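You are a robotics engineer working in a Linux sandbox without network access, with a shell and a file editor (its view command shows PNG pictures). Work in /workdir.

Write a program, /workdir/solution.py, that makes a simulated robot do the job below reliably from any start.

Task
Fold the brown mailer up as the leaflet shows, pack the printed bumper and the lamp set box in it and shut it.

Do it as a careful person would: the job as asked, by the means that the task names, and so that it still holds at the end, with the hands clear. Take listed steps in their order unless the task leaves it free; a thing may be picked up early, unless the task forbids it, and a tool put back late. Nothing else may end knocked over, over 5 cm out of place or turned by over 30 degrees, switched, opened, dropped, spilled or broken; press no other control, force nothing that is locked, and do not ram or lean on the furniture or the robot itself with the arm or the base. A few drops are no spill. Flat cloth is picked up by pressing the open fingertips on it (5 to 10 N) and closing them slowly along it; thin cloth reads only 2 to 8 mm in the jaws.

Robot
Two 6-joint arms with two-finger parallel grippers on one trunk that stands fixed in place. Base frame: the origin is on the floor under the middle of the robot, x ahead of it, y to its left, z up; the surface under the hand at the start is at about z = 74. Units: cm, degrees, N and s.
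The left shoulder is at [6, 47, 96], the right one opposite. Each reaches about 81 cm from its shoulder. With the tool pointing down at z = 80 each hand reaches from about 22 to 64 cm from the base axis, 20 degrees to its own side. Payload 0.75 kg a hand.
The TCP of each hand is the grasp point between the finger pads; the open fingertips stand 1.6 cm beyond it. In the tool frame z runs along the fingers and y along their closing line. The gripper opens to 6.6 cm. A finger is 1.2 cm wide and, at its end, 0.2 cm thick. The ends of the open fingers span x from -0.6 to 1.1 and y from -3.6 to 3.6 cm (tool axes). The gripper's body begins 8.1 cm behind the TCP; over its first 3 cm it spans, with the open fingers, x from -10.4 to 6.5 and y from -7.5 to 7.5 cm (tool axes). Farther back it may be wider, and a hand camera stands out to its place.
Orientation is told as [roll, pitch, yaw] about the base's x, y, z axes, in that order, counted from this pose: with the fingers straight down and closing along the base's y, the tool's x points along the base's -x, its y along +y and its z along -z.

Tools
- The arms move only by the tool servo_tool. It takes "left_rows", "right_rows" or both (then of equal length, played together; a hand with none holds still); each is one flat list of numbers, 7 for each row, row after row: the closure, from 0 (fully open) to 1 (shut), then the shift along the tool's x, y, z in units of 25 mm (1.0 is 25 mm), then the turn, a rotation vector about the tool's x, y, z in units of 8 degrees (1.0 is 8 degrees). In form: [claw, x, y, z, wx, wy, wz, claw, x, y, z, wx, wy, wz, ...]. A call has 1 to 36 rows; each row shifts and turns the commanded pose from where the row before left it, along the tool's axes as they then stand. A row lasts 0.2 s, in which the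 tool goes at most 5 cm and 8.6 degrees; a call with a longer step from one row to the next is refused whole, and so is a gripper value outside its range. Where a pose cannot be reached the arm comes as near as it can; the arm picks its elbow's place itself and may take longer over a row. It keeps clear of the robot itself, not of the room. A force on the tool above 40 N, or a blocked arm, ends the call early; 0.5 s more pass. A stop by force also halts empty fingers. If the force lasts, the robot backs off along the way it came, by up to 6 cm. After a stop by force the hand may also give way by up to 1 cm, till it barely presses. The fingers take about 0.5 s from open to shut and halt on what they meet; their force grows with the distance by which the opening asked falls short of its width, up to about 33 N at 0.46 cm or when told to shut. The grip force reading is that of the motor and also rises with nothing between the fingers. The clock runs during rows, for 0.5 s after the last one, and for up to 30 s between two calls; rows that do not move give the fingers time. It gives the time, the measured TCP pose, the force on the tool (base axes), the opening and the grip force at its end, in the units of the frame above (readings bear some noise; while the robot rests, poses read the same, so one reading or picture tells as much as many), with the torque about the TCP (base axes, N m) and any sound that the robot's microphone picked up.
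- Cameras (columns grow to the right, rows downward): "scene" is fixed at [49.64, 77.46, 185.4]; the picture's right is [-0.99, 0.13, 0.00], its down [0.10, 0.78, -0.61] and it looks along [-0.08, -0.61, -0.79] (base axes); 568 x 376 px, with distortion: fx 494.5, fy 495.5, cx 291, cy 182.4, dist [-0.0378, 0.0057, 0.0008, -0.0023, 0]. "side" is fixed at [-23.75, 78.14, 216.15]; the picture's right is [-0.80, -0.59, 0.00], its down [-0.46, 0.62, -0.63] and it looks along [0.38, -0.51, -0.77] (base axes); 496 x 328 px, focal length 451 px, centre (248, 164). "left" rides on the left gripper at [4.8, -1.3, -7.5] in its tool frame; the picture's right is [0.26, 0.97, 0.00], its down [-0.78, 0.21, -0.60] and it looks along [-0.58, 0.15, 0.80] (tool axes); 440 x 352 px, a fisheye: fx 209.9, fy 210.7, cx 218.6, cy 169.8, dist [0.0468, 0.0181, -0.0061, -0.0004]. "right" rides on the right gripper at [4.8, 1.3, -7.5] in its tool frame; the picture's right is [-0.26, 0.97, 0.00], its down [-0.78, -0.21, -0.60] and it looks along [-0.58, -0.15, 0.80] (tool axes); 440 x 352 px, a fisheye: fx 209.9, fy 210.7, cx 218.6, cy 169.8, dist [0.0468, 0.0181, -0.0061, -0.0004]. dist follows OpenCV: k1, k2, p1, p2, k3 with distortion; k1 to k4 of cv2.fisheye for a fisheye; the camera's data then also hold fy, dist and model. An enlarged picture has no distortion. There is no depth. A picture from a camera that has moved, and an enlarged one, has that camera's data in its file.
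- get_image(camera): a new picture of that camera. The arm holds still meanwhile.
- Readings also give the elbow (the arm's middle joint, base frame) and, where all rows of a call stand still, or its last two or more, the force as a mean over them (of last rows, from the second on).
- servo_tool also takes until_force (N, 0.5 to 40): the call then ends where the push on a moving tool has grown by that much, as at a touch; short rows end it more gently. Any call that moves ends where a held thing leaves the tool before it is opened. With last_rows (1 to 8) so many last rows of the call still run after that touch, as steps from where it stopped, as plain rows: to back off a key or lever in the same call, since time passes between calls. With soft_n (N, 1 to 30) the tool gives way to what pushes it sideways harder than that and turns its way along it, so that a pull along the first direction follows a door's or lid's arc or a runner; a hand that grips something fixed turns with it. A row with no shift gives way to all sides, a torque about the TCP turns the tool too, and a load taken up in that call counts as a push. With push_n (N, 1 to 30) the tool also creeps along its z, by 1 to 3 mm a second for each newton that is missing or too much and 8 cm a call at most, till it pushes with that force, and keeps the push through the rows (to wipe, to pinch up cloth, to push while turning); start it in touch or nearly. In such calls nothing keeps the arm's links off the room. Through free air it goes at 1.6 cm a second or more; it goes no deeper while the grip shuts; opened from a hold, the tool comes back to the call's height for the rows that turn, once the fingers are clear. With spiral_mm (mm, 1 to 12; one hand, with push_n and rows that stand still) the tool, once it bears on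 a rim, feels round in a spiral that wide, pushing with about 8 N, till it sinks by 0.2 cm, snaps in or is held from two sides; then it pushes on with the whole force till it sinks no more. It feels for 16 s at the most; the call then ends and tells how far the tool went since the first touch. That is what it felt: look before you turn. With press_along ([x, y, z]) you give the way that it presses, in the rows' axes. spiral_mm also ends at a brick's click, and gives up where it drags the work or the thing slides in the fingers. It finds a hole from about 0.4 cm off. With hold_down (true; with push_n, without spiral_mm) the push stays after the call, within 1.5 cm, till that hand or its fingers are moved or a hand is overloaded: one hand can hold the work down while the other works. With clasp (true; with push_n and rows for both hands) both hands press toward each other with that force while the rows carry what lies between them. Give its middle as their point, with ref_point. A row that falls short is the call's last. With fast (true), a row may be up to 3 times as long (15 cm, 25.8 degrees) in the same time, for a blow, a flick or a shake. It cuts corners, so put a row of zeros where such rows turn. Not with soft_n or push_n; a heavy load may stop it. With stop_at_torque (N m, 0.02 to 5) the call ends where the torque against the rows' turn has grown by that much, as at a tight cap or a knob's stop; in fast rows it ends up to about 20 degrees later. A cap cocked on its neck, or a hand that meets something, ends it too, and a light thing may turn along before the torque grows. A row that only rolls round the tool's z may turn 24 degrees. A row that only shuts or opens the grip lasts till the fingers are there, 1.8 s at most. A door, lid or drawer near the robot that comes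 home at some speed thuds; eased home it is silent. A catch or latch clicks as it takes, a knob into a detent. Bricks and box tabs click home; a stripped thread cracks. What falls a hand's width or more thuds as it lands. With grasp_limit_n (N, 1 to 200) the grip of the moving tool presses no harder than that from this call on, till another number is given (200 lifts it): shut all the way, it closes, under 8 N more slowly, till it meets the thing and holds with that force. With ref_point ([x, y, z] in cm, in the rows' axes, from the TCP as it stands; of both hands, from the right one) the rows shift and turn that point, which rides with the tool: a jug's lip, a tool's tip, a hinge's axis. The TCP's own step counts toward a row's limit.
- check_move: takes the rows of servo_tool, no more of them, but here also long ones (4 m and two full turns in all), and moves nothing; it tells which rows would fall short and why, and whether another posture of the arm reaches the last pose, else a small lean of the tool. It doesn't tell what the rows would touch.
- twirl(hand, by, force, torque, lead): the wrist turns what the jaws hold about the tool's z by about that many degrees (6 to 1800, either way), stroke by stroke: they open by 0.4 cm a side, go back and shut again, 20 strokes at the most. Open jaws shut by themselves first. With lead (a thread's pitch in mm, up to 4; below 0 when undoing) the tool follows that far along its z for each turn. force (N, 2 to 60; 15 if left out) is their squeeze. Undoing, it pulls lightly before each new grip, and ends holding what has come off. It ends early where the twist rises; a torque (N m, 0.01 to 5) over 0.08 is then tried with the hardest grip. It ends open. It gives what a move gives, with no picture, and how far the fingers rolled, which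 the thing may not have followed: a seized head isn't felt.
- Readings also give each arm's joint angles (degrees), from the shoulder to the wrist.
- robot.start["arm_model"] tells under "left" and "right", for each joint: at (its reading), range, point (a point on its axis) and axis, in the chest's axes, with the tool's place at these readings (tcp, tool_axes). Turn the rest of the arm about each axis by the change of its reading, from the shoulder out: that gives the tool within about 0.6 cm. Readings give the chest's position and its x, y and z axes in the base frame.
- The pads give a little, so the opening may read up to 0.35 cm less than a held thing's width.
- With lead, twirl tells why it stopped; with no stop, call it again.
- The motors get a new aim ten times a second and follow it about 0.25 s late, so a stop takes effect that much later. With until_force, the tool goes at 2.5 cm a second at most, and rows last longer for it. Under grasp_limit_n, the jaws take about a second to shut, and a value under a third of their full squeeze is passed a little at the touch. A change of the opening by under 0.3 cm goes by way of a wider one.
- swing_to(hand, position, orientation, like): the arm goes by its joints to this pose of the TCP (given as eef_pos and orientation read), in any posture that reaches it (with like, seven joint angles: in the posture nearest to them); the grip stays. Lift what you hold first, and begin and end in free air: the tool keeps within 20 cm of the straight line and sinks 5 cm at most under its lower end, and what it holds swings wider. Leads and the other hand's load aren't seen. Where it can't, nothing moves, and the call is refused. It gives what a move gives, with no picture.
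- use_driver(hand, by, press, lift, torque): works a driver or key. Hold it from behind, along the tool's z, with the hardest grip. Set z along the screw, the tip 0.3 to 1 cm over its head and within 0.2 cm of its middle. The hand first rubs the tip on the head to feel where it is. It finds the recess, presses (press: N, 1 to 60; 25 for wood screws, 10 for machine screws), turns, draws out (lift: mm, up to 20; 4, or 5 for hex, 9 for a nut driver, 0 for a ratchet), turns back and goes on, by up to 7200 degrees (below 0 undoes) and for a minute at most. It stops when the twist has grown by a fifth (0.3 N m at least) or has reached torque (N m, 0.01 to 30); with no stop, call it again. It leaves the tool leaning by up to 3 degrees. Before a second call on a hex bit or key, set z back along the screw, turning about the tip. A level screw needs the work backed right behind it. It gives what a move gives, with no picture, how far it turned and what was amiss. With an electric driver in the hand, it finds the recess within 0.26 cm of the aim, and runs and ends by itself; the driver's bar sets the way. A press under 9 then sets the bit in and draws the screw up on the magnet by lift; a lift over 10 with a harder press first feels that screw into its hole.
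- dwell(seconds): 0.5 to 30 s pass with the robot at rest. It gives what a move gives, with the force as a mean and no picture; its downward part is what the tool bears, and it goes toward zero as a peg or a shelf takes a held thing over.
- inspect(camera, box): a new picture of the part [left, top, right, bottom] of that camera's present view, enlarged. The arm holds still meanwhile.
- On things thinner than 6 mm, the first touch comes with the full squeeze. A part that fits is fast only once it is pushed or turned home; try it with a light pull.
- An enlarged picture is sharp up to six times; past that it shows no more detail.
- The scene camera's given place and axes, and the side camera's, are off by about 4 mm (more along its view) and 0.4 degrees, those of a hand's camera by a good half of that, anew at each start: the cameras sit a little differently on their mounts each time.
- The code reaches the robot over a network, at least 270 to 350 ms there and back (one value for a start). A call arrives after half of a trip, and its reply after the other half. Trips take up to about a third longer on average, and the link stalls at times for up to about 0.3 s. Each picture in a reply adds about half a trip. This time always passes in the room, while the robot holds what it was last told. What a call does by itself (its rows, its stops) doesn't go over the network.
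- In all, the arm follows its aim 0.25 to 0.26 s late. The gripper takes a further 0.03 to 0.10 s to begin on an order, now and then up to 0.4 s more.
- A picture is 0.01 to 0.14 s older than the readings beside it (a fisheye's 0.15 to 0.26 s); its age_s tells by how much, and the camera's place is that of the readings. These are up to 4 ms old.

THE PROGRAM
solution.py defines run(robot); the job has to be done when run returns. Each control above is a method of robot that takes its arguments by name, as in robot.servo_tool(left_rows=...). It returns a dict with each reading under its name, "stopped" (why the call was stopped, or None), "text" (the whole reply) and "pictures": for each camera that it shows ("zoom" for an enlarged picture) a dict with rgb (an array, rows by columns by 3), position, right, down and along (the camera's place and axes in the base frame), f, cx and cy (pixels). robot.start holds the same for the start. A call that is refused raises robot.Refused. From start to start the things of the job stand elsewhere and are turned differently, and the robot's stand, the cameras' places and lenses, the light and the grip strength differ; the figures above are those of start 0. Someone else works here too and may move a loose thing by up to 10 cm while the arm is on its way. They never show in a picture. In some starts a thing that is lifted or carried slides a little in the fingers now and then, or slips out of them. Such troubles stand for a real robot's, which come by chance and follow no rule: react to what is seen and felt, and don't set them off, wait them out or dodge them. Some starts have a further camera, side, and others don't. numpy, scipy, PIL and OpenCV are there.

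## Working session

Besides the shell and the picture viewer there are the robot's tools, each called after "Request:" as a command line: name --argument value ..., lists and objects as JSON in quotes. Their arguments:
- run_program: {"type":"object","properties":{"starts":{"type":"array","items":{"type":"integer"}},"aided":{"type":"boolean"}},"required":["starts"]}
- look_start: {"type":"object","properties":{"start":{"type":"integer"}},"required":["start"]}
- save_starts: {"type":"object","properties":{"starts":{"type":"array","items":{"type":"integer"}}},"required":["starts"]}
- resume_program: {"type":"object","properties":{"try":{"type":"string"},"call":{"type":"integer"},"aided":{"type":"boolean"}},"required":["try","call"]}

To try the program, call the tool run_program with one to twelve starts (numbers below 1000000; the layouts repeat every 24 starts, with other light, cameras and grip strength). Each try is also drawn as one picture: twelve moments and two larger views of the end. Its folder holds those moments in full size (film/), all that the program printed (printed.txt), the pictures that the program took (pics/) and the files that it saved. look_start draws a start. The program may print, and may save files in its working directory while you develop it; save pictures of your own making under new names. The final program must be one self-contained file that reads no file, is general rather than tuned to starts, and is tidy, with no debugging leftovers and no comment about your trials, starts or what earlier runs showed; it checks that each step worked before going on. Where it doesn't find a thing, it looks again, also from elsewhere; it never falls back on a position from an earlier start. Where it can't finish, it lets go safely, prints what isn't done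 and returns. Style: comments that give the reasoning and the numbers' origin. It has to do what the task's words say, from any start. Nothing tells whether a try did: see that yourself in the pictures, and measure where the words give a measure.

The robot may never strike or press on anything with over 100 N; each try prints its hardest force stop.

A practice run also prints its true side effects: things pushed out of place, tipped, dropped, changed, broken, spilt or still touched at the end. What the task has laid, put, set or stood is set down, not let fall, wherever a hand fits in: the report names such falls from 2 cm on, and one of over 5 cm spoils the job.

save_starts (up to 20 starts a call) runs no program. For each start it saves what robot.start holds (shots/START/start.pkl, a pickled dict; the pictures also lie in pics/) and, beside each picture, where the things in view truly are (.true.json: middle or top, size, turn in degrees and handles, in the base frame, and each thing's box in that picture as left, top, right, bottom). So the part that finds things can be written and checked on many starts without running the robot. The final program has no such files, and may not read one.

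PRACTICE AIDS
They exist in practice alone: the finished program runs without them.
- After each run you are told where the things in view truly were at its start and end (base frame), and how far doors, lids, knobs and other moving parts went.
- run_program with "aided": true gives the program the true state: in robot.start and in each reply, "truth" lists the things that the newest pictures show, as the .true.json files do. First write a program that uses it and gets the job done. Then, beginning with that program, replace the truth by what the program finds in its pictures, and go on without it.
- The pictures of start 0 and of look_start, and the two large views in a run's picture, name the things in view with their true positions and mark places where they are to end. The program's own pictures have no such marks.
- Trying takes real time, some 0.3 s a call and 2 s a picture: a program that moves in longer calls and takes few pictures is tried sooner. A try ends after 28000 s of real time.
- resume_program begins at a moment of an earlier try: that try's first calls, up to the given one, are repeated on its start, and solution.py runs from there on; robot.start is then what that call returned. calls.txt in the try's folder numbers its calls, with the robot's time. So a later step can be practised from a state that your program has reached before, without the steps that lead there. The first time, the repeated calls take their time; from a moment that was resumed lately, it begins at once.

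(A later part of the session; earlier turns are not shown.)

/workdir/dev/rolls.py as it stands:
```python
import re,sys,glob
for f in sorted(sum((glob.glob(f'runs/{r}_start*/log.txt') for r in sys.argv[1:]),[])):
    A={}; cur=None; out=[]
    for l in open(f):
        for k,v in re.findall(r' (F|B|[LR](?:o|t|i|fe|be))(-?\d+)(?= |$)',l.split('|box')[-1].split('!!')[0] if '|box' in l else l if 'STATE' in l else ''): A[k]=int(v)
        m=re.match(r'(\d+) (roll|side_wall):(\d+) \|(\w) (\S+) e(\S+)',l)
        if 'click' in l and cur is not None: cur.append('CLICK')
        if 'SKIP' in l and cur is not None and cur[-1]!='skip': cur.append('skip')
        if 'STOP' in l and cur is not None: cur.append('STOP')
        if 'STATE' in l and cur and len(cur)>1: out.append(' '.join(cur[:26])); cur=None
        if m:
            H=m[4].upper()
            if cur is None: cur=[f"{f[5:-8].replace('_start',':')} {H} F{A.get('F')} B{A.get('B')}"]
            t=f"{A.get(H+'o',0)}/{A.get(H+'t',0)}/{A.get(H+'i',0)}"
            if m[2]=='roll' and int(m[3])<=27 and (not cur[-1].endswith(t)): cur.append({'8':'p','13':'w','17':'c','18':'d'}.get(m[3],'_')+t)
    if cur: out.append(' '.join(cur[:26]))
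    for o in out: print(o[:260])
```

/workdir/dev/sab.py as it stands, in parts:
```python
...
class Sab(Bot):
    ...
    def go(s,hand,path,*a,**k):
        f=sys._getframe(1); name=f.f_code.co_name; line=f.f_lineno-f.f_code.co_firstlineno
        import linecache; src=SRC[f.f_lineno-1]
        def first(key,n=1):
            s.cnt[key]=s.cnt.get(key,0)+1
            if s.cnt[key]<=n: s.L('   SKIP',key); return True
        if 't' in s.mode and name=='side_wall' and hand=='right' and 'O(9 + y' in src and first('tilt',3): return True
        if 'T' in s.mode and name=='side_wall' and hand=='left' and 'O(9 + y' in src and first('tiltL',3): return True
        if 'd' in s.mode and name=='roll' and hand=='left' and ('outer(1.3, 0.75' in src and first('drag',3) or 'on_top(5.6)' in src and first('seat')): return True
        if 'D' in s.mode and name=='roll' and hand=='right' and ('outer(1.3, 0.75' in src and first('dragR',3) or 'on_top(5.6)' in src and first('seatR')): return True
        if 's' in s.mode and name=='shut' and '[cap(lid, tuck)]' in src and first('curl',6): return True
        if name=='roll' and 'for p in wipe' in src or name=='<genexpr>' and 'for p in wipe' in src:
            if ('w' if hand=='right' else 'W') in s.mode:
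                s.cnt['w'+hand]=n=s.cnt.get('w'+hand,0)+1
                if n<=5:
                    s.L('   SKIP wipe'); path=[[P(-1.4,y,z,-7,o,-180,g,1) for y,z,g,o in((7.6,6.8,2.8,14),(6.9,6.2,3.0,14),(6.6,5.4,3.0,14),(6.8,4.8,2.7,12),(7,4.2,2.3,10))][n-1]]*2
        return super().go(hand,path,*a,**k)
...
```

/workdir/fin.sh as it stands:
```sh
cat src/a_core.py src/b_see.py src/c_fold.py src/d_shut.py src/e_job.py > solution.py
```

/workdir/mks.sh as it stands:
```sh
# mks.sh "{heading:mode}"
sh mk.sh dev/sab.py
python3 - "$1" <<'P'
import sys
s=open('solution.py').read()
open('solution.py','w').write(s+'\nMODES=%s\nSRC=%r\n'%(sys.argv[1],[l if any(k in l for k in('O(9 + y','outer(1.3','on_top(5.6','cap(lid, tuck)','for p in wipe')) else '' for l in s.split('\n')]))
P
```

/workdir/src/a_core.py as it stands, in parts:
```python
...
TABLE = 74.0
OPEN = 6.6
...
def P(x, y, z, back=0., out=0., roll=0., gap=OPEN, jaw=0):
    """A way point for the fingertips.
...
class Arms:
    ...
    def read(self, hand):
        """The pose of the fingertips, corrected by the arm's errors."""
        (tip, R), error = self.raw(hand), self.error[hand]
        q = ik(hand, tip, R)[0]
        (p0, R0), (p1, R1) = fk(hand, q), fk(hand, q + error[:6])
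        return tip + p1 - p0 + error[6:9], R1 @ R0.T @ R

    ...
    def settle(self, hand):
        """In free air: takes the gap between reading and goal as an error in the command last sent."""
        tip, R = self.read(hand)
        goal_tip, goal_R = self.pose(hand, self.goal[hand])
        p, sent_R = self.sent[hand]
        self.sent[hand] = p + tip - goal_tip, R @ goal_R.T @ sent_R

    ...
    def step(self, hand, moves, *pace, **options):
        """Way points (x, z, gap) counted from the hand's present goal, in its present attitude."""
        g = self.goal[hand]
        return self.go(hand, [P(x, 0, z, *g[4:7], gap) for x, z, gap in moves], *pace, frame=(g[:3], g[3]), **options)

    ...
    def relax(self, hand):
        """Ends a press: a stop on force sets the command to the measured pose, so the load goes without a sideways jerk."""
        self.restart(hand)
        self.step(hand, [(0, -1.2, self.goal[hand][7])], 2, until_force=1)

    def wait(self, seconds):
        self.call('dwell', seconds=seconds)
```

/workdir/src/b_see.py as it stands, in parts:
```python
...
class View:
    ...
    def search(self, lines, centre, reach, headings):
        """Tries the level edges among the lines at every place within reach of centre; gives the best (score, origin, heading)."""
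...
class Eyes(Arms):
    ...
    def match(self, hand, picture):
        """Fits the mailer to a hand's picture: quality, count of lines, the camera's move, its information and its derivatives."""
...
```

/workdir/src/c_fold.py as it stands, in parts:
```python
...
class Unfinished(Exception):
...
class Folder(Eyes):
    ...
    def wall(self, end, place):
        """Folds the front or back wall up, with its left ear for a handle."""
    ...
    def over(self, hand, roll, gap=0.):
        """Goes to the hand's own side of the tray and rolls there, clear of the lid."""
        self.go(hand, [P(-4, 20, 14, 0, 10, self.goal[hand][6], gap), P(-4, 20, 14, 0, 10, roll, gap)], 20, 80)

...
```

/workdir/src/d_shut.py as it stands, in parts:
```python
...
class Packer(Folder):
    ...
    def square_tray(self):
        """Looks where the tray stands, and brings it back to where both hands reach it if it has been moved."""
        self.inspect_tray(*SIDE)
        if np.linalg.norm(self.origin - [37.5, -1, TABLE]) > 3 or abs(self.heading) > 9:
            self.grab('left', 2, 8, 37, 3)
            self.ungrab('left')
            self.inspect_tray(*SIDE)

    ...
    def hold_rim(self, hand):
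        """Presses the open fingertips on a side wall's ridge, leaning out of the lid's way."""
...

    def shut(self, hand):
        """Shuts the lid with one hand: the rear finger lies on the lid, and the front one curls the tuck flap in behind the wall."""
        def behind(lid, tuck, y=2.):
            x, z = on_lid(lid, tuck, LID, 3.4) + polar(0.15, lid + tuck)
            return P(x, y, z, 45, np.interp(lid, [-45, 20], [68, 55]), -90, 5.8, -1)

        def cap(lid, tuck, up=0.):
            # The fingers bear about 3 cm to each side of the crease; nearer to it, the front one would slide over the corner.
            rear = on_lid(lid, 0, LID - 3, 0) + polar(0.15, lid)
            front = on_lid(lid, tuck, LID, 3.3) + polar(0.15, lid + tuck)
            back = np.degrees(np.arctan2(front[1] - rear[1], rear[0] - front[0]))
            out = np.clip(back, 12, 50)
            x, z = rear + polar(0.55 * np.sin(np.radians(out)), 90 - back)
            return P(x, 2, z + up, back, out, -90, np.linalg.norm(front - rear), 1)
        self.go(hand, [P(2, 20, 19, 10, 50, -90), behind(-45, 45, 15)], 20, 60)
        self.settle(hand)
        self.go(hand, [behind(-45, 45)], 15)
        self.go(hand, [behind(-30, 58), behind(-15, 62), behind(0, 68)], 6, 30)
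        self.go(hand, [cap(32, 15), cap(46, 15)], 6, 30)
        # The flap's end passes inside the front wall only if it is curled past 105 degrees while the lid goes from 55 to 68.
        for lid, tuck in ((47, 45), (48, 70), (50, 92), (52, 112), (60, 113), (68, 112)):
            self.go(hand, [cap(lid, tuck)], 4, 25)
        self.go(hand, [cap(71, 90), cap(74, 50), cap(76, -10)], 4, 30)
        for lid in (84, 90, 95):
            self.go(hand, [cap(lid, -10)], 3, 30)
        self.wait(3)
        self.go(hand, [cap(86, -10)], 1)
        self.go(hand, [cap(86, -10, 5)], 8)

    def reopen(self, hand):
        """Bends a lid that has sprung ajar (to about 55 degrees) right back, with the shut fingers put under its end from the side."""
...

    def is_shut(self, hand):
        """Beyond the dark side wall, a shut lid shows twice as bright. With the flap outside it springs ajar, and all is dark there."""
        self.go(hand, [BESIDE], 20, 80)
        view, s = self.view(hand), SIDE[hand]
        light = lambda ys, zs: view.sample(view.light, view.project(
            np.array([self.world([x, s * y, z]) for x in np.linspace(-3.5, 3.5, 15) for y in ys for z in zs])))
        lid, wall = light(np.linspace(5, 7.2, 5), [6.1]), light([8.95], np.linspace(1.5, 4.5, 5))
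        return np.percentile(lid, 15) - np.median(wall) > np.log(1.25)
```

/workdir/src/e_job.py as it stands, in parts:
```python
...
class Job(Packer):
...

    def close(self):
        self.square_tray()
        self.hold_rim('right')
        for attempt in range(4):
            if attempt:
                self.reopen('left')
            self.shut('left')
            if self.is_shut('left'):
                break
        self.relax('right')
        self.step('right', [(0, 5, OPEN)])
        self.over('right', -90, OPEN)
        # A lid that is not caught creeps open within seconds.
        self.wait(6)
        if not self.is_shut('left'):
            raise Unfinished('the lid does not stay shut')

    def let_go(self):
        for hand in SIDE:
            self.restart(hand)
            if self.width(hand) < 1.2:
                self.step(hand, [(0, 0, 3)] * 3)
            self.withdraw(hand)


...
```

```bash
cd /workdir; python3 dev/rolls.py 070 | cut -c1-230; grep -E "MODE|UNFIN|DONE|is_shut [TF]" runs/070_start*/log.txt | cut -c10-
```

```text
070:0 R F87 B88 p76/41/37 _84/41/37 _87/53/46 _91/53/55 _91/56/57 _91/85/57 _89/96/55 _89/97/55 _89/97/57 _89/97/63 _89/95/67 _89/80/88 STOP _89/70/108 _89/72/108 CLICK _90/80/101
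070:0 L F90 B86 p82/38/35 _91/41/35 _91/59/47 STOP _91/69/55 STOP _91/79/53 _91/87/56 _91/90/56 _89/94/56 _89/96/58 _89/97/63 _89/91/72 _89/81/87 STOP _89/79/100 CLICK _89/81/100 _90/81/100 _90/81/98
070:11 R F86 B88 p75/50/36 _84/52/36 _87/64/45 _91/64/56 _91/70/56 _91/90/56 _89/94/59 _89/94/61 _89/94/66 _89/87/78 STOP _89/71/104 _89/71/107 _89/71/109 CLICK _90/80/100
070:11 L F90 B87 p81/47/40 _90/47/38 _90/58/47 _90/66/57 _90/71/57 _90/82/57 _88/91/57 _90/97/57 _90/94/65 STOP _90/98/61 _89/91/72 _89/85/81 _89/72/102 _89/70/110 CLICK _90/80/100
070:19 R F87 B89 p78/53/35 _87/53/35 _91/73/40 _91/80/46 _91/87/54 _91/98/54 _89/98/59 _89/98/61 _89/97/64 STOP _89/80/87 STOP _89/70/106 _89/70/109 CLICK _90/80/101
070:19 L F90 B88 p82/47/31 _90/49/31 _90/71/40 _90/77/45 _90/85/45 _90/97/49 _90/99/53 _89/99/56 _89/99/59 STOP _89/99/63 STOP _89/81/85 STOP _89/73/100 _89/73/103 _89/69/111 CLICK _90/80/101
070:30 R F87 B86 p77/42/32 skip _86/45/34 skip _90/54/42 skip _90/70/46 skip _86/75/52 skip _86/83/59 _89/95/56 _89/95/60 _89/95/66 STOP _89/79/88 STOP _89/76/95 _89/71/103 _89/71/110 CLICK _90/80/100
070:30 L F90 B85 p88/41/29 _91/51/33 _91/66/43 _91/75/48 _91/75/47 _91/91/57 _91/94/63 STOP _91/94/65 _89/90/74 _89/83/85 STOP _89/70/109 _89/78/102 CLICK _90/80/100
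070:32 R F87 B87 p85/53/21 _91/60/21 _91/82/28 _91/86/34 _91/90/34 _91/97/45 _91/97/59 _89/97/57 _89/97/59 _89/97/64 STOP _89/81/86 STOP _89/75/96 STOP _89/80/99 CLICK _89/81/99 _90/81/98
070:32 L F90 B86 p88/46/25 skip _91/57/31 skip _91/64/40 skip _91/76/44 skip _89/86/50 skip STOP _89/96/50 _90/96/52 _90/96/57 STOP _90/93/66 _89/89/76 STOP _89/71/104 _89/71/110 _90/78/102 _90/78/100 _90/80/100 CLICK _90/80/100
070:33 R F87 B84 p83/44/28 skip _91/46/28 skip _91/58/39 skip _91/73/40 skip _87/80/47 skip _88/91/47 _90/91/56 _90/93/63 _90/95/61 _89/86/76 _89/88/76 _89/80/88 STOP _89/78/101 CLICK _89/81/101 _90/81/101 _90/81/98
070:33 L F89 B84 p84/48/23 skip _90/52/23 skip _90/67/36 skip _90/82/36 skip _87/84/47 skip _88/93/51 _90/93/58 _90/93/62 _90/93/67 _90/88/76 STOP _90/70/108 CLICK _90/80/101
070:38 R F88 B87 p77/47/33 skip _86/47/33 skip _90/56/40 skip _90/71/44 skip _85/78/50 skip _88/92/56 _88/97/54 _88/97/57 _88/93/67 STOP _88/81/86 STOP _88/74/98 _88/72/101 _90/70/110 CLICK _90/81/99
070:38 L F90 B86 p84/51/27 _90/57/27 _90/73/38 STOP _90/86/44 _90/90/44 _90/95/55 _89/95/55 _89/97/55 _89/97/58 _89/97/64 _89/90/74 _89/78/91 STOP _89/80/99 CLICK _89/82/99 _89/82/97
070:40 R F87 B88 p74/52/38 _83/54/38 _88/67/45 _91/67/57 STOP _91/84/59 _89/87/55 _90/91/55 _89/91/57 _89/97/57 _89/91/66 STOP _89/91/71 _89/86/79 _89/82/86 _89/76/95 CLICK _90/80/100
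070:40 L F89 B86 p83/48/31 _90/50/31 _90/64/39 _90/75/48 STOP _90/80/44 _90/86/56 _90/93/60 _90/96/57 _89/96/57 STOP _89/96/62 _89/92/71 _89/86/80 _89/72/102 _89/74/107 CLICK _90/80/100
070:45 R F86 B86 p87/42/27 skip _91/52/30 skip _91/60/42 skip _91/74/44 skip _86/79/54 skip _88/95/50 _90/95/56 _90/98/58 _89/98/63 STOP _91/83/82 _91/75/97 STOP _91/79/100 CLICK _91/79/100 _91/80/100 _91/80/99
070:45 L F90 B85 p91/34/16 skip _91/49/24 skip _91/61/31 skip _91/78/31 skip _91/86/34 skip _91/95/43 _91/97/57 STOP _91/91/68 _89/89/76 STOP _90/76/92 STOP CLICK _90/80/100 _90/81/100 _90/81/98
070:46 R F87 B87 p82/43/27 _90/43/27 _90/68/35 STOP _90/79/32 _90/92/32 _88/94/53 _88/96/53 _88/97/56 _88/97/58 _88/97/62 _88/94/69 STOP _88/75/97 STOP _88/70/108 _88/73/108 CLICK _90/80/100
070:46 L F89 B86 p82/48/28 skip _90/48/28 skip _90/60/35 skip _90/72/40 skip _88/82/43 skip _88/95/45 _90/97/51 _90/97/53 _90/97/58 STOP _89/97/63 _89/90/74 _89/79/90 STOP _89/70/108 _89/72/108 _90/79/101 _90/79/100 CLICK _90/81/1
start0/log.txt:MODE 
start0/log.txt:455 is_shut True
start0/log.txt:461 is_shut True
start0/log.txt:DONE
start11/log.txt:MODE 
start11/log.txt:453 is_shut True
start11/log.txt:459 is_shut True
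start11/log.txt:DONE
start19/log.txt:MODE 
start19/log.txt:424 is_shut True
start19/log.txt:430 is_shut True
start19/log.txt:DONE
start30/log.txt:MODE ws
start30/log.txt:414 is_shut False
start30/log.txt:438 is_shut False
start30/log.txt:462 is_shut False
start30/log.txt:486 is_shut False
start30/log.txt:492 is_shut False
start30/log.txt:UNFINISHED the lid does not stay shut
start32/log.txt:MODE W
start32/log.txt:433 is_shut True
start32/log.txt:439 is_shut True
start32/log.txt:DONE
start33/log.txt:MODE wWs
start33/log.txt:426 is_shut False
start33/log.txt:450 is_shut True
start33/log.txt:456 is_shut True
start33/log.txt:DONE
start38/log.txt:MODE w
start38/log.txt:427 is_shut True
start38/log.txt:433 is_shut True
start38/log.txt:DONE
start40/log.txt:MODE 
start40/log.txt:445 is_shut True
start40/log.txt:451 is_shut True
start40/log.txt:DONE
start45/log.txt:MODE wW
start45/log.txt:426 is_shut True
start45/log.txt:432 is_shut True
start45/log.txt:DONE
start46/log.txt:MODE Ws
start46/log.txt:411 is_shut False
start46/log.txt:435 is_shut False
start46/log.txt:459 is_shut False
start46/log.txt:483 is_shut False
start46/log.txt:489 is_shut False
start46/log.txt:UNFINISHED the lid does not stay shut
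```

```bash
cd /workdir && sed -n '/MARK pack_both/,$p' runs/070_start0/log.txt | cut -c1-150 | sed -n 8,32p; echo; sed -n '/is_shut False/,$p' runs/070_start30/log.txt | cut -c1-150 | head -30
```

```text
434 hold_rim:6 |r -0.1,-8.3,6.5 e-0.1,0.1,0.1 F0,1,5 w6.61 |box -0.5,-0.1 -0
435 pressed |r 0.1,-8.1,6.2 e0.1,0.4,-0.2 F-10,-7,20 w6.61 |box -0.3,0.0 -0 Rbe91
436 shut:14 |l 14.5,15.1,14.0 e-0.1,0.1,-0.3 F-20,3,5 w5.80 |box -0.3,0.1 -0
437 shut:16 |l 14.7,1.9,13.9 e0.0,-0.1,-0.5 F-24,13,6 w5.80 |box -0.2,0.1 -0
438 shut:17 |l 4.5,1.9,14.9 e0.1,-0.1,-0.4 F19,-11,-5 w5.79 |box -0.2,0.1 -0 B86 lid16
439 shut:18 |l -1.1,2.0,12.9 e0.7,-0.0,-0.1 F2,2,-6 w6.21 |box -0.2,0.1 -0 B91 lid38
440 shut:21 |l -2.1,1.9,11.7 e0.2,-0.1,-0.3 F0,-0,-6 w5.99 |box -0.3,0.2 1 lid43 tuck57
441 shut:21 |l -2.4,1.9,10.8 e-0.1,-0.1,-0.2 F13,-19,1 w5.34 |box -0.4,0.2 1 lid47 tuck74
442 shut:21 |l -2.3,1.9,10.1 e-0.1,-0.1,-0.2 F9,-17,-0 w4.63 |box -0.3,0.2 -0 lid50 tuck92
443 shut:21 |l -1.9,1.8,9.7 e-0.1,-0.2,-0.0 F3,-9,-2 w3.54 |box -0.2,0.2 -0 tuck114
444 shut:21 |l -2.2,1.8,8.7 e0.1,-0.2,0.0 F-1,-5,8 w3.57 |box -0.2,0.2 -0 lid56 tuck116
   STOP 445 stopped in row 2 (left hand): the held thing left the tool; the commanded pose is now the measured one []
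446 shut:21 |l -2.6,1.9,8.0 e-0.0,-0.1,0.4 F5,-15,-4 w3.80 |box -0.2,0.3 -0 lid62 tuck113
446 shut:21 |l -2.6,1.9,8.0 e-0.0,-0.1,0.4 F5,-15,-4 w3.80 |box -0.2,0.3 -0
447 shut:22 |l -3.7,1.9,9.8 e0.6,-0.1,0.9 F-11,15,6 w6.44 |box -0.2,0.3 -0 lid64 tuck106
448 shut:24 |l -4.2,1.8,8.2 e0.4,-0.2,0.6 F-10,15,5 w6.42 |box -0.2,0.3 -0 lid75 tuck102
449 shut:24 |l -4.3,1.7,7.3 e0.4,-0.3,0.8 F13,-17,-3 w6.44 |box -0.2,0.3 -0 lid80 tuck99
450 shut:24 |l -4.4,1.7,6.5 e0.3,-0.3,0.9 F12,-16,-1 w6.43 |box -0.2,0.3 -0 F89 lid84 tuck95
452 shut:26 |l -4.5,1.9,7.6 e0.1,-0.1,0.4 F-12,17,1 w6.43 |box -0.1,0.3 -0
453 shut:27 |l -4.3,2.1,12.4 e0.3,0.1,0.2 F-1,1,-9 w6.43 |box -0.1,0.3 -0
454 is_shut:2 |l -0.1,19.9,13.2 e-0.1,-0.1,0.2 F13,-9,-2 w6.43 |box -0.1,0.3 -0
455 is_shut True
   STATE B91 F89 Lbe90 Lfe90 Li98 Lo90 Lt82 Lw93 Rbe91 Rfe90 Ri99 Ro90 Rt80 Rw100 lid85 tuck94 (array([37.4, -0.6, 74.1]), 1.0, 0)
   STOP 456 stopped in row 1 (right hand): the force on the tool changed by as much as was asked; the commanded pose now lies on the row's line, as fa
456 relax:3 |r 0.4,-7.9,6.1 e0.0,0.0,0.0 F1,0,2 w6.61 |box -0.1,0.4 -0

414 is_shut False
   STATE B91 F91 Lbe90 Lfe90 Li97 Lo90 Lt82 Lw92 Rbe91 Rfe90 Ri98 Ro90 Rt81 Rw100 lid52 tuck44 (array([37.2, -0.5, 74.1]), 2.0, 0)
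415 reopen:5 |l -5.1,15.9,9.0 e0.2,-0.1,-0.1 F3,-1,6 w0.00 |box 0.1,0.6 0
416 reopen:7 |l -5.0,5.2,9.0 e0.3,0.2,-0.1 F-7,9,5 w0.00 |box 0.1,0.6 0 lid47
417 reopen:8 |l 15.1,5.0,10.9 e0.1,0.0,0.2 F-14,7,6 w0.00 |box 0.4,0.7 -1 B82 Lw95 lid-60 tuck36
419 reopen:10 |l 7.4,16.0,16.7 e0.0,-0.0,0.3 F12,-6,-7 w0.00 |box 0.3,0.8 -1 lid-24 tuck39
420 shut:14 |l 14.7,15.1,14.4 e0.0,0.1,0.0 F-15,4,4 w5.80 |box 0.3,0.8 -1
421 shut:16 |l 14.5,2.0,14.0 e-0.1,-0.0,-0.3 F-17,10,4 w5.80 |box 0.3,0.8 -1 lid-22
422 shut:17 |l 4.4,2.0,14.9 e0.0,-0.0,-0.4 F16,-10,-6 w5.80 |box 0.3,0.8 -1 lid24 tuck46 !! lrail~tuck 0.2@9/10
423 shut:18 |l -1.4,1.9,12.8 e0.4,-0.1,-0.2 F6,-4,-6 w6.32 |box 0.3,0.8 -1 B91 lid44 tuck49
424 shut:21 |l -2.2,1.9,11.8 e0.2,-0.1,-0.2 F3,-3,-5 w6.01 |box 0.3,0.8 -1 lid46
425 shut:21 |l -2.4,2.0,10.7 e-0.1,-0.0,-0.4 F12,-17,-1 w5.37 |box 0.3,0.8 -1 lid51 tuck68
426 shut:21 |l -2.3,1.8,10.1 e-0.2,-0.2,-0.2 F6,-13,-1 w4.69 |box 0.3,0.8 -1 lid54 tuck85
427 shut:21 |l -2.2,1.8,9.6 e-0.4,-0.2,-0.1 F5,-14,-2 w3.87 |box 0.3,0.8 -1 B86 lid62 tuck95
428 shut:21 |l -2.4,1.6,9.0 e-0.2,-0.4,0.3 F-3,1,12 w3.84 |box 0.3,0.8 -1 B83 lid69 tuck92
429 shut:21 |l -2.6,1.4,9.0 e-0.0,-0.6,1.4 F-7,3,19 w3.80 |box 0.3,0.8 -1
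430 shut:22 |l -3.9,1.9,8.9 e0.3,-0.1,-0.1 F-11,13,3 w6.36 |box 0.4,0.8 -1 B87 lid81 tuck53
431 shut:24 |l -4.1,1.8,7.4 e0.4,-0.2,-0.1 F-3,5,6 w6.35 |box 0.4,0.8 -1 lid88 tuck48
432 shut:24 |l -4.4,1.8,6.9 e0.3,-0.2,0.4 F10,-14,1 w6.37 |box 0.4,0.8 -1 B89 tuck40
433 shut:24 |l -4.4,1.8,6.6 e0.2,-0.2,1.0 F6,-9,6 w6.33 |box 0.4,0.8 -1
435 shut:26 |l -4.3,1.9,7.1 e0.3,-0.1,-0.1 F-9,12,3 w6.22 |box 0.4,0.8 -1
436 shut:27 |l -4.2,2.2,11.7 e0.4,0.2,-0.5 F-0,0,-8 w6.22 |box 0.4,0.8 -1 lid54 tuck42
437 is_shut:2 |l 0.1,19.9,13.3 e0.1,-0.1,0.3 F12,-8,-2 w6.55 |box 0.4,0.8 -1
438 is_shut False
   STATE B91 F91 Lbe90 Lfe90 Li97 Lo90 Lt82 Lw94 Rbe91 Rfe90 Ri98 Ro90 Rt81 Rw100 lid54 tuck42 (array([37.5, -0.3, 74.1]), 1.0, 0)
439 reopen:5 |l -5.2,15.9,9.1 e0.0,-0.1,-0.0 F2,-1,5 w0.01 |box 0.4,0.8 -1
440 reopen:7 |l -5.0,5.2,8.8 e0.3,0.2,-0.3 F-5,9,6 w0.01 |box 0.4,0.9 -1 lid48
441 reopen:8 |l 15.2,5.1,10.8 e0.3,0.1,0.2 F-12,6,6 w0.01 |box 0.5,0.9 -2 B82 Lw98 lid-61
443 reopen:10 |l 7.2,15.9,16.5 e-0.1,-0.1,0.0 F12,-5,-7 w0.01 |box 0.4,1.0 -1 Lw100 lid-25
444 shut:14 |l 14.6,14.9,14.2 e-0.0,-0.1,-0.1 F-16,4,5 w5.79 |box 0.4,1.0 -1
```

```bash
cd /workdir && sed -n '/is_shut False/,$p' runs/070_start46/log.txt | cut -c1-150 | head -26; echo;  sed -n '/is_shut False/,$p' runs/070_start33/log.txt | cut -c1-150 | head -24
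```

```text
411 is_shut False
   STATE B91 F91 Lbe90 Lfe90 Li98 Lo90 Lt82 Lw92 Rbe91 Rfe90 Ri97 Ro90 Rt82 Rw100 lid53 tuck42 (array([37.1, -0.6, 74.1]), 2.0, 0)
412 reopen:5 |l -5.2,16.0,9.1 e0.1,0.0,-0.0 F3,-2,5 w0.03 |box -0.0,0.4 0
413 reopen:7 |l -5.2,5.1,8.9 e0.1,0.1,-0.2 F-7,10,6 w0.03 |box -0.0,0.4 0 lid48
414 reopen:8 |l 15.2,5.0,11.0 e0.3,0.0,0.3 F-12,6,9 w0.03 |box 0.4,0.4 -2 B83 lid-58 tuck39
416 reopen:10 |l 7.2,16.0,16.3 e-0.2,-0.0,-0.2 F14,-6,-8 w0.03 |box 0.3,0.6 -1 Lw97 lid-23
417 shut:14 |l 14.5,15.0,14.0 e-0.1,0.0,-0.3 F-18,4,4 w5.80 |box 0.3,0.7 -1
418 shut:16 |l 14.6,1.9,14.1 e-0.1,-0.1,-0.3 F-22,11,6 w5.80 |box 0.3,0.7 -1
419 shut:17 |l 4.5,1.9,14.8 e0.1,-0.1,-0.5 F18,-11,-6 w5.80 |box 0.3,0.7 -1 lid24 tuck46 !! lrail~tuck 0.2@9/10
420 shut:18 |l -1.4,1.9,12.8 e0.4,-0.1,-0.2 F-1,2,-6 w6.19 |box 0.3,0.7 -1 B91 lid46 tuck49
421 shut:21 |l -1.9,1.9,11.7 e0.4,-0.1,-0.2 F1,1,-7 w6.01 |box 0.3,0.7 -1
422 shut:21 |l -2.3,1.9,10.7 e-0.0,-0.1,-0.3 F13,-17,-1 w5.33 |box 0.3,0.7 -1 lid52 tuck61
423 shut:21 |l -2.3,1.9,10.0 e-0.2,-0.1,-0.3 F8,-17,-1 w4.60 |box 0.3,0.8 -1 lid55 tuck81
424 shut:21 |l -2.2,1.8,9.5 e-0.4,-0.2,-0.2 F5,-17,-2 w3.85 |box 0.3,0.8 -2 lid59 tuck97
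425 shut:21 |l -2.6,1.8,8.6 e-0.3,-0.2,-0.1 F-3,-2,8 w3.85 |box 0.4,0.7 -2 lid66 tuck95
426 shut:21 |l -2.7,1.9,7.4 e-0.2,-0.1,-0.2 F-1,-1,6 w3.82 |box 0.8,0.8 -4 lid74 tuck88
427 shut:22 |l -3.8,2.1,8.9 e0.4,0.1,-0.0 F-11,14,2 w6.23 |box 0.8,0.8 -4 lid76 tuck54
428 shut:24 |l -4.1,1.9,7.4 e0.4,-0.1,-0.1 F-10,17,3 w6.20 |box 0.8,0.8 -4 lid84
429 shut:24 |l -4.2,1.9,6.8 e0.5,-0.1,0.3 F12,-16,-1 w6.26 |box 0.8,0.8 -4 lid86 tuck50
430 shut:24 |l -4.2,1.8,6.5 e0.5,-0.2,0.9 F9,-11,6 w6.20 |box 0.8,0.9 -4 tuck46
432 shut:26 |l -4.2,2.0,7.0 e0.4,-0.0,-0.1 F-11,15,3 w6.22 |box 0.9,0.9 -4 tuck44
433 shut:27 |l -4.2,2.3,11.5 e0.4,0.3,-0.7 F-0,0,-9 w6.22 |box 0.9,0.9 -4 lid56
434 is_shut:2 |l 0.0,19.7,13.2 e0.0,-0.3,0.2 F13,-8,-2 w6.58 |box 0.9,0.9 -4 lid53
435 is_shut False
   STATE B91 F91 Lbe90 Lfe90 Li97 Lo90 Lt82 Lw97 Rbe91 Rfe90 Ri97 Ro90 Rt82 Rw100 lid53 tuck45 (array([38. ,  0. , 74.2]), -2.0, 0)
436 reopen:5 |l -5.2,15.8,9.1 e0.1,-0.2,0.0 F2,-3,5 w0.00 |box 0.9,0.9 -4

426 is_shut False
   STATE B91 F91 Lbe90 Lfe90 Li93 Lo90 Lt86 Lw92 Rbe91 Rfe90 Ri92 Ro90 Rt87 Rw89 lid52 tuck55 (array([37.9, -0.8, 74.1]), 1.0, 0)
427 reopen:5 |l -5.1,15.5,9.4 e0.1,-0.5,0.3 F3,-3,5 w0.02 |box 0.1,0.4 -0
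428 reopen:7 |l -5.1,5.2,8.9 e0.1,0.2,-0.2 F-9,11,6 w0.02 |box 0.1,0.4 -0 lid46
429 reopen:8 |l 15.0,5.2,10.9 e0.1,0.2,0.2 F-16,8,7 w0.02 |box 0.4,0.6 -1 B83 Lw95 lid-60 tuck46
431 reopen:10 |l 7.4,16.0,16.5 e0.0,-0.0,-0.0 F14,-7,-7 w0.02 |box 0.4,0.7 -1 lid-24
432 shut:14 |l 14.3,15.4,13.8 e-0.3,0.4,-0.5 F-20,4,4 w5.77 |box 0.4,0.7 -1
433 shut:16 |l 14.7,1.8,14.2 e0.0,-0.2,-0.1 F-25,15,4 w5.77 |box 0.4,0.7 -1
434 shut:17 |l 4.6,1.7,15.3 e0.2,-0.3,0.0 F19,-11,-6 w5.77 |box 0.4,0.7 -1 lid16 tuck59 !! lrail~tuck 0.5@9/10
435 shut:18 |l -1.4,1.7,13.0 e0.5,-0.3,0.0 F-0,2,-6 w6.27 |box 0.4,0.7 -1 B91 lid43 !! lrail~lid 0.6@7/8
436 shut:21 |l -1.7,1.8,12.3 e0.7,-0.2,0.3 F-4,6,-7 w6.01 |box 0.4,0.7 -1 lid40
437 shut:21 |l -2.0,1.7,11.0 e0.3,-0.3,-0.0 F14,-19,0 w5.31 |box 0.4,0.7 -1 lid47 tuck73
438 shut:21 |l -2.0,1.6,10.4 e0.2,-0.4,0.1 F11,-17,-0 w4.66 |box 0.4,0.7 -1 lid49 tuck91
439 shut:21 |l -1.8,1.4,10.1 e0.0,-0.6,0.4 F7,-17,-1 w3.82 |box 0.4,0.8 -1 tuck108
440 shut:21 |l -2.1,1.4,8.9 e0.1,-0.6,0.2 F1,-7,8 w3.75 |box 0.5,0.8 -1 lid57 tuck112
441 shut:21 |l -2.3,1.5,7.8 e0.3,-0.5,0.2 F1,-3,5 w4.17 |box 0.5,0.8 -1 lid63
442 shut:22 |l -3.3,1.8,9.2 e0.9,-0.2,0.2 F-13,15,3 w6.25 |box 0.5,0.8 -1 F88 lid71 tuck102
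443 shut:24 |l -3.8,1.8,7.7 e0.8,-0.2,0.2 F-11,17,4 w6.26 |box 0.5,0.8 -1 lid80 tuck98
444 shut:24 |l -4.0,1.8,6.7 e0.6,-0.2,0.2 F14,-17,-2 w6.24 |box 0.5,0.8 -1 lid87 tuck93
445 shut:24 |l -4.1,1.8,5.9 e0.6,-0.2,0.3 F10,-15,-3 w6.26 |box 0.5,0.8 -1 lid91 tuck88
447 shut:26 |l -4.1,1.7,6.9 e0.6,-0.3,-0.3 F-14,17,1 w6.26 |box 0.5,0.8 -1
448 shut:27 |l -4.1,2.0,12.0 e0.5,-0.0,-0.2 F-2,2,-9 w6.26 |box 0.5,0.8 -1
449 is_shut:2 |l 0.6,19.8,13.6 e0.6,-0.2,0.6 F12,-9,-2 w6.54 |box 0.5,0.8 -1
450 is_shut True
```

```bash
cd /workdir && cat > dev/shuts.py <<'E'
import re,sys,glob
for f in sorted(sum((glob.glob(f'runs/{r}_start*/log.txt') for r in sys.argv[1:]),[])):
    A={}; cur=[]; last=None
    for l in open(f):
        for k,v in re.findall(r' (F|B|lid|tuck)(-?\d+)(?= |$)',l.split('|box')[-1].split('!!')[0] if '|box' in l else l if 'STATE' in l else ''): A[k]=int(v)
        m=re.match(r'(\d+) shut:(\d+) \|(\w) (\S+) e(\S+) F(\S+) w(\S+) \|box (\S+)',l)
        if m and m[1]!=last:
            last=m[1]; x,y,z=map(float,m[4].split(',')); bx=float(m[8].split(',')[0])
            if x<0: cur.append(f"{A.get('lid',0)+A['B']-90}/{A.get('tuck')}"+(f"({x-bx:.1f},{z},w{float(m[7]):.1f})" if len(cur)==4 else f"[z{z} e{m[5].split(',')[2]}]" if len(cur)==10 else ''))
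        if 'SKIP curl' in l: cur.append('s')
        if re.search('is_shut [TF]',l) and cur:
            if 's' not in cur: print(f"{f[5:-8].replace('_start',':'):7}",' '.join(cur[:12]),l.split()[-1])
            cur=[]
E
python3 dev/shuts.py 068 069 070
```

```text
068:1   36/50 40/69 45/87 49/109 51/116(-2.2,9.7,w3.7) 61/116 68/116 72/103 83/97 91/89 91/89[z5.9 e0.3] 91/89 True
068:15  38/50 41/58 43/82 49/96 56/115(-2.3,9.4,w3.8) 61/115 69/115 76/100 87/93 92/88 92/88[z5.9 e0.3] 92/88 True
068:17  37/50 42/58 47/76 49/95 52/114(-1.9,9.9,w3.8) 56/116 65/116 71/104 81/98 87/94 92/88[z5.8 e0.2] 92/88 True
068:2   40/60 42/62 46/80 46/98 49/117(-1.6,9.8,w3.8) 57/122 65/122 72/104 81/98 87/93 92/88[z5.8 e0.2] 92/88 True
068:20  29/59 39/72 39/92 39/108 43/128(-1.1,10.1,w3.6) 48/128 58/129 68/106 78/100 84/96 90/90[z6.1 e0.5] 92/88 True
068:3   42/61 42/61 49/73 49/95 51/112(-1.5,9.8,w3.8) 57/112 66/112 71/104 79/100 89/92 92/88[z5.9 e0.3] 92/88 True
068:4   40/51 42/57 46/77 46/96 49/114(-1.7,9.8,w3.8) 56/116 64/116 71/104 81/99 87/94 92/88[z5.7 e0.1] 92/88 True
068:9   41/58 41/60 46/80 49/97 51/112(-2.0,9.9,w4.1) 56/120 65/120 73/103 83/97 87/93 92/88[z6.1 e0.5] 92/88 True
069:11  41/50 46/57 49/78 53/94 55/113(-2.3,9.5,w3.8) 63/113 71/113 73/101 83/96 91/90 92/88[z5.8 e0.2] 92/88 True
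069:18  39/51 42/64 47/82 51/100 51/115(-2.3,9.7,w4.1) 60/115 67/115 73/103 82/98 89/92 92/88[z6.0 e0.4] 92/88 True
069:19  37/50 41/60 47/77 49/96 51/116(-2.1,9.9,w3.8) 51/111 64/116 72/104 79/100 82/98 88/92[z6.1 e0.5] 92/88 True
069:21  53/51 53/51 56/55 61/77 68/91(-1.9,9.7,w3.8) 70/91 70/91 81/59 87/55 89/45 89/39[z6.8 e1.2] 89/46 False
069:21  52/47 52/47 55/57 59/74 64/87(-2.0,9.6,w3.9) 66/89 66/89 77/59 84/55 84/44 86/40[z6.7 e1.1] 86/46 False
069:21  53/47 53/47 55/54 58/72 65/85(-2.1,9.7,w3.8) 70/85 76/80 76/59 84/59 84/48 86/45[z6.7 e1.1] 86/47 False
069:22  53/41 53/41 57/47 64/55 72/55(-3.1,9.6,w3.9) 78/55 84/55 79/49 86/49 86/44 86/40[z6.6 e1.0] 86/40 False
069:22  54/39 54/39 57/45 62/55 67/63(-3.4,9.6,w3.9) 74/61 80/61 78/49 84/49 85/43 87/39[z6.7 e1.1] 85/39 False
069:22  55/38 57/38 57/41 62/50 65/66(-3.7,9.6,w3.8) 71/68 78/65 78/49 85/49 87/45 87/40[z6.6 e1.0] 87/40 False
069:5   39/51 41/59 45/78 47/95 47/116(-1.9,10.2,w3.7) 55/116 65/113 71/103 82/98 87/93 92/88[z5.9 e0.3] 92/88 True
069:6   53/49 53/49 56/56 60/75 64/87(-2.5,9.6,w3.8) 71/82 76/74 79/59 84/56 85/44 85/43[z6.9 e1.3] 85/45 False
069:6   52/47 52/47 55/50 58/68 61/83(-2.8,9.8,w3.8) 69/83 74/79 77/58 83/57 84/48 86/44[z6.9 e1.3] 86/46 False
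069:6   54/47 54/47 56/53 59/68 61/79(-2.9,9.9,w3.8) 68/83 73/79 78/59 85/56 86/46 86/46[z6.8 e1.2] 86/46 False
069:7   39/50 42/58 47/77 50/90 50/110(-2.6,10.0,w3.8) 55/116 66/116 72/103 82/98 87/93 92/88[z5.8 e0.2] 92/88 True
069:8   41/50 43/58 49/77 54/94 57/110(-2.7,9.8,w3.8) 64/110 71/113 75/97 86/93 92/88 92/88[z6.1 e0.5] 92/88 True
070:0   39/50 44/57 48/74 51/92 51/114(-1.7,9.7,w3.5) 57/116 63/113 65/106 76/102 81/99 85/95[z6.5 e0.9] 85/95 True
070:11  30/59 41/66 41/92 46/106 42/123(-1.3,9.9,w4.2) 51/128 59/126 66/104 79/99 88/93 92/88[z5.8 e0.2] 92/88 True
070:19  39/51 41/62 46/76 49/92 49/112(-2.4,9.8,w3.8) 57/116 66/116 70/104 81/99 87/94 92/88[z5.7 e0.1] 92/88 True
070:30  45/49 47/49 52/68 55/85 58/95(-2.5,9.6,w3.9) 62/92 62/92 78/53 85/48 87/40 87/40[z6.6 e1.0] 87/40 False
070:30  45/50 47/50 49/72 54/88 59/95(-2.4,9.6,w3.9) 61/91 61/91 78/54 84/50 84/41 84/38[z6.7 e1.1] 88/41 False
070:30  36/51 44/62 54/64 60/64 64/64(-3.9,9.6,w3.8) 69/64 74/64 79/54 87/54 87/46 87/43[z6.6 e1.0] 87/43 False
070:32  41/50 43/56 49/73 51/91 51/111(-2.4,10.1,w3.8) 58/115 65/113 73/102 82/98 88/93 92/88[z6.1 e0.5] 92/88 True
070:33  44/59 41/59 48/73 50/91 50/108(-2.2,10.1,w3.8) 58/112 64/112 72/102 81/98 88/93 92/88[z5.9 e0.3] 92/88 True
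070:38  40/51 43/58 46/79 50/96 50/111(-1.8,9.9,w4.1) 60/111 69/116 73/101 84/96 90/91 92/88[z6.0 e0.4] 92/88 True
070:40  39/49 44/60 47/79 50/98 53/116(-2.1,9.9,w3.9) 62/116 67/116 73/103 83/97 91/90 92/88[z5.9 e0.3] 92/88 True
070:45  39/61 41/61 47/78 47/97 50/115(-1.6,9.8,w3.6) 58/115 67/115 71/104 81/99 87/93 92/88[z5.7 e0.1] 92/88 True
070:46  47/49 47/49 53/61 56/81 60/97(-2.5,9.5,w3.9) 67/95 75/88 77/54 85/54 87/50 87/46[z6.5 e0.9] 87/44 False
070:46  35/53 44/62 53/65 61/65 64/65(-3.9,9.5,w3.8) 69/65 74/65 78/54 85/54 85/47 85/44[z6.5 e0.9] 85/44 False
070:46  54/46 54/48 54/48 54/48 54/48(-10.7,9.3,w3.7) 54/48 54/48 54/51 54/51 54/53 54/53[z5.1 e-0.5] 54/53 False
```

```bash
cd /workdir && python3 - <<'E'
p='src/d_shut.py'; s=open(p).read()
s=s.replace("def shut(self, hand):","def shut(self, hand, early):")
s=s.replace('''curls the tuck flap in behind the wall."""''','''curls the tuck flap in behind the wall.

        The curl begins early degrees sooner and goes twice that farther, for a lid whose crease has gone limp.
        """''')
a=s.index("        self.go(hand, [cap(32, 15), cap(46, 15)], 6, 30)")
b=s.index("        self.wait(3)\n        self.go(hand, [cap(86, -10)], 1)")
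s=s[:a]+'''        self.go(hand, [cap(32, 15), cap(46 - early, 15)], 6, 30)
        # The flap's end passes inside the front wall only if it is curled past 105 degrees while the lid goes from 55 to 68.
        curl = 112 + 2 * early
        for lid, tuck in ((47 - early, 45), (48 - early, 70), (50 - early, 92), (52 - early, curl), (60, curl), (68, curl)):
            self.go(hand, [cap(lid, tuck)], 4, 25)
        self.go(hand, [cap(71, 90), cap(74, 50), cap(76, -10)], 4, 30)
        # The flap rubs on the wall all the way down; sent 1.7 cm past level, the arm presses the lid home with about 12 N.
        for lid, up in ((84, 0), (90, 0), (95, -0.3), (95, -1.1)):
            self.go(hand, [cap(lid, -10, up)], 3, 30)
'''+s[b:]
open(p,'w').write(s)

p='src/e_job.py'; s=open(p).read()
a=s.index("    def close(self):"); b=s.index("    def let_go")
s=s[:a]+'''    def close(self):
        for early in (0, 6, 8, 5):
            self.square_tray()
            self.hold_rim('right')
            self.shut('left', early)
            # A lid that is not caught springs ajar within seconds.
            self.wait(3)
            caught = self.is_shut('left')
            if not caught:
                self.reopen('left')
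            self.relax('right')
            self.step('right', [(0, 5, OPEN)])
            self.over('right', -90, OPEN)
            if caught:
                return
        raise Unfinished('the lid does not stay shut')

'''+s[b:]
open(p,'w').write(s)

p='dev/sab.py'; s=open(p).read()
s=s.replace("if n<=5:","if n<=8:").replace("((7.6,6.8,2.8,14),(6.9,6.2,3.0,14),(6.6,5.4,3.0,14),(6.8,4.8,2.7,12),(7,4.2,2.3,10))","((7.6,6.8,2.8,14),(6.2,6.4,4.2,14),(5.8,5.4,4.2,14),(6.2,4.6,3.6,12),(6.8,4.0,3.1,10),(7,3.2,2.9,5),(7,2.4,2.8,2),(7,1.8,2.7,0))")
open(p,'w').write(s)
E
sed -n '/def shut/,/def reopen/p' src/d_shut.py | tail -22; awk 'length>140' src/*.py; sh mks.sh "{-6:'ws',5:'Ws',-3:'wWs',4:'wWs',-10:'ws',8:'Ws'}" && python3 dev/mock.py 6 | tail
```

```text
            back = np.degrees(np.arctan2(front[1] - rear[1], rear[0] - front[0]))
            out = np.clip(back, 12, 50)
            x, z = rear + polar(0.55 * np.sin(np.radians(out)), 90 - back)
            return P(x, 2, z + up, back, out, -90, np.linalg.norm(front - rear), 1)
        self.go(hand, [P(2, 20, 19, 10, 50, -90), behind(-45, 45, 15)], 20, 60)
        self.settle(hand)
        self.go(hand, [behind(-45, 45)], 15)
        self.go(hand, [behind(-30, 58), behind(-15, 62), behind(0, 68)], 6, 30)
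        self.go(hand, [cap(32, 15), cap(46 - early, 15)], 6, 30)
        # The flap's end passes inside the front wall only if it is curled past 105 degrees while the lid goes from 55 to 68.
        curl = 112 + 2 * early
        for lid, tuck in ((47 - early, 45), (48 - early, 70), (50 - early, 92), (52 - early, curl), (60, curl), (68, curl)):
            self.go(hand, [cap(lid, tuck)], 4, 25)
        self.go(hand, [cap(71, 90), cap(74, 50), cap(76, -10)], 4, 30)
        # The flap rubs on the wall all the way down; sent 1.7 cm past level, the arm presses the lid home with about 12 N.
        for lid, up in ((84, 0), (90, 0), (95, -0.3), (95, -1.1)):
            self.go(hand, [cap(lid, -10, up)], 3, 30)
        self.wait(3)
        self.go(hand, [cap(86, -10)], 1)
        self.go(hand, [cap(86, -10, 5)], 8)

    def reopen(self, hand):
```

```bash
cd /workdir && python3 - <<'E'
p='src/d_shut.py'; s=open(p).read()
a=s.index("        # The flap rubs on the wall all the way down;")
b=s.index("        self.wait(3)\n        self.go(hand, [cap(86, -10)], 1)")
s=s[:a]+'''        for lid in (84, 90, 95):
            self.go(hand, [cap(lid, -10)], 3, 30)
'''+s[b:]
s=s.replace('''    def is_shut(''','''    def press_home(self, hand):
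        """Presses the lid level, as the flap's friction may hold it a little short of that; whether it went down to the rim (z = 6)."""
        F = lambda z: P(-3, 0, z, 0, 10, 0)
        self.go(hand, [F(11)], 20, 80)
        self.settle(hand)
        # Sent 1.2 cm too low, the arm presses with about 13 N.
        self.go(hand, [F(8), F(7), F(6.4), F(5.8), F(5.2), F(4.7)], 5)
        self.wait(2)
        level = self.read(hand)[0][2] - TABLE < 6.8
        self.go(hand, [F(6.5)], 1.5)
        self.go(hand, [F(11)])
        return level

    def is_shut(''')
open(p,'w').write(s)

p='src/e_job.py'; s=open(p).read()
a=s.index("    def close(self):"); b=s.index("    def let_go")
s=s[:a]+'''    def close(self):
        for early in (0, 6, 8, 5):
            self.square_tray()
            self.hold_rim('right')
            self.shut('left', early)
            caught = self.is_shut('left')
            if not caught:
                self.reopen('left')
            self.relax('right')
            self.go('right', [P(0, 12, 9, 0, 45, 90)])
            self.over('right', -90, OPEN)
            if caught:
                break
        else:
            raise Unfinished('the tuck flap does not go in')
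        level = self.press_home('left')
        # A lid that is not held would creep open within seconds.
        self.wait(6)
        if not (self.is_shut('left') and level):
            raise Unfinished('the lid does not stay shut')

'''+s[b:]
open(p,'w').write(s)
E
awk 'length>140' src/*.py; sh mks.sh "{-6:'ws',5:'Ws',-3:'wWs',4:'wWs',-10:'ws',8:'Ws'}" && python3 dev/mock.py 6 | tail; tail -14 /tmp/mock/log.txt | cut -c1-110
```

```text
379 close:9 |r -0.0,-12.1,9.8 e-0.0,-0.1,0.8 F-0,-0,-0 w6.60 |box 0.0,0.0 0
380 over:2 |r -4.2,-20.1,14.6 e-0.2,-0.1,0.6 F-0,-0,-0 w6.60 |box 0.0,0.0 0
381 press_home:3 |l -3.3,-0.1,10.5 e-0.3,-0.1,-0.5 F0,0,1 w6.60 |box 0.0,0.0 0
382 press_home:6 |l -3.3,0.2,4.2 e-0.3,0.2,-0.5 F0,0,1 w6.60 |box 0.0,0.0 0
384 press_home:9 |l -2.7,-0.5,8.7 e0.3,-0.5,2.2 F0,0,1 w6.60 |box 0.0,0.0 0
385 press_home:10 |l -2.8,-0.3,13.2 e0.2,-0.3,2.2 F0,0,1 w6.60 |box 0.0,0.0 0
387 is_shut:2 |l 0.2,20.1,14.1 e0.2,0.1,1.1 F0,0,1 w6.60 |box 0.0,0.0 0
388 is_shut False
   STATE Lbe100 Lfe100 Li90 Lo90 Lt90 Rbe100 Rfe100 Ri90 Ro90 Rt90 (array([36.49427697, -0.23558501, 74.1     
   STATE Lbe100 Lfe100 Li90 Lo90 Lt90 Rbe100 Rfe100 Ri90 Ro90 Rt90 (array([36.49427697, -0.23558501, 74.1     
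MARK close 388
   clock 0.0
   STATE Lbe100 Lfe100 Li90 Lo90 Lt90 Rbe100 Rfe100 Ri90 Ro90 Rt90 (array([36.49427697, -0.23558501, 74.1     
DONE
```

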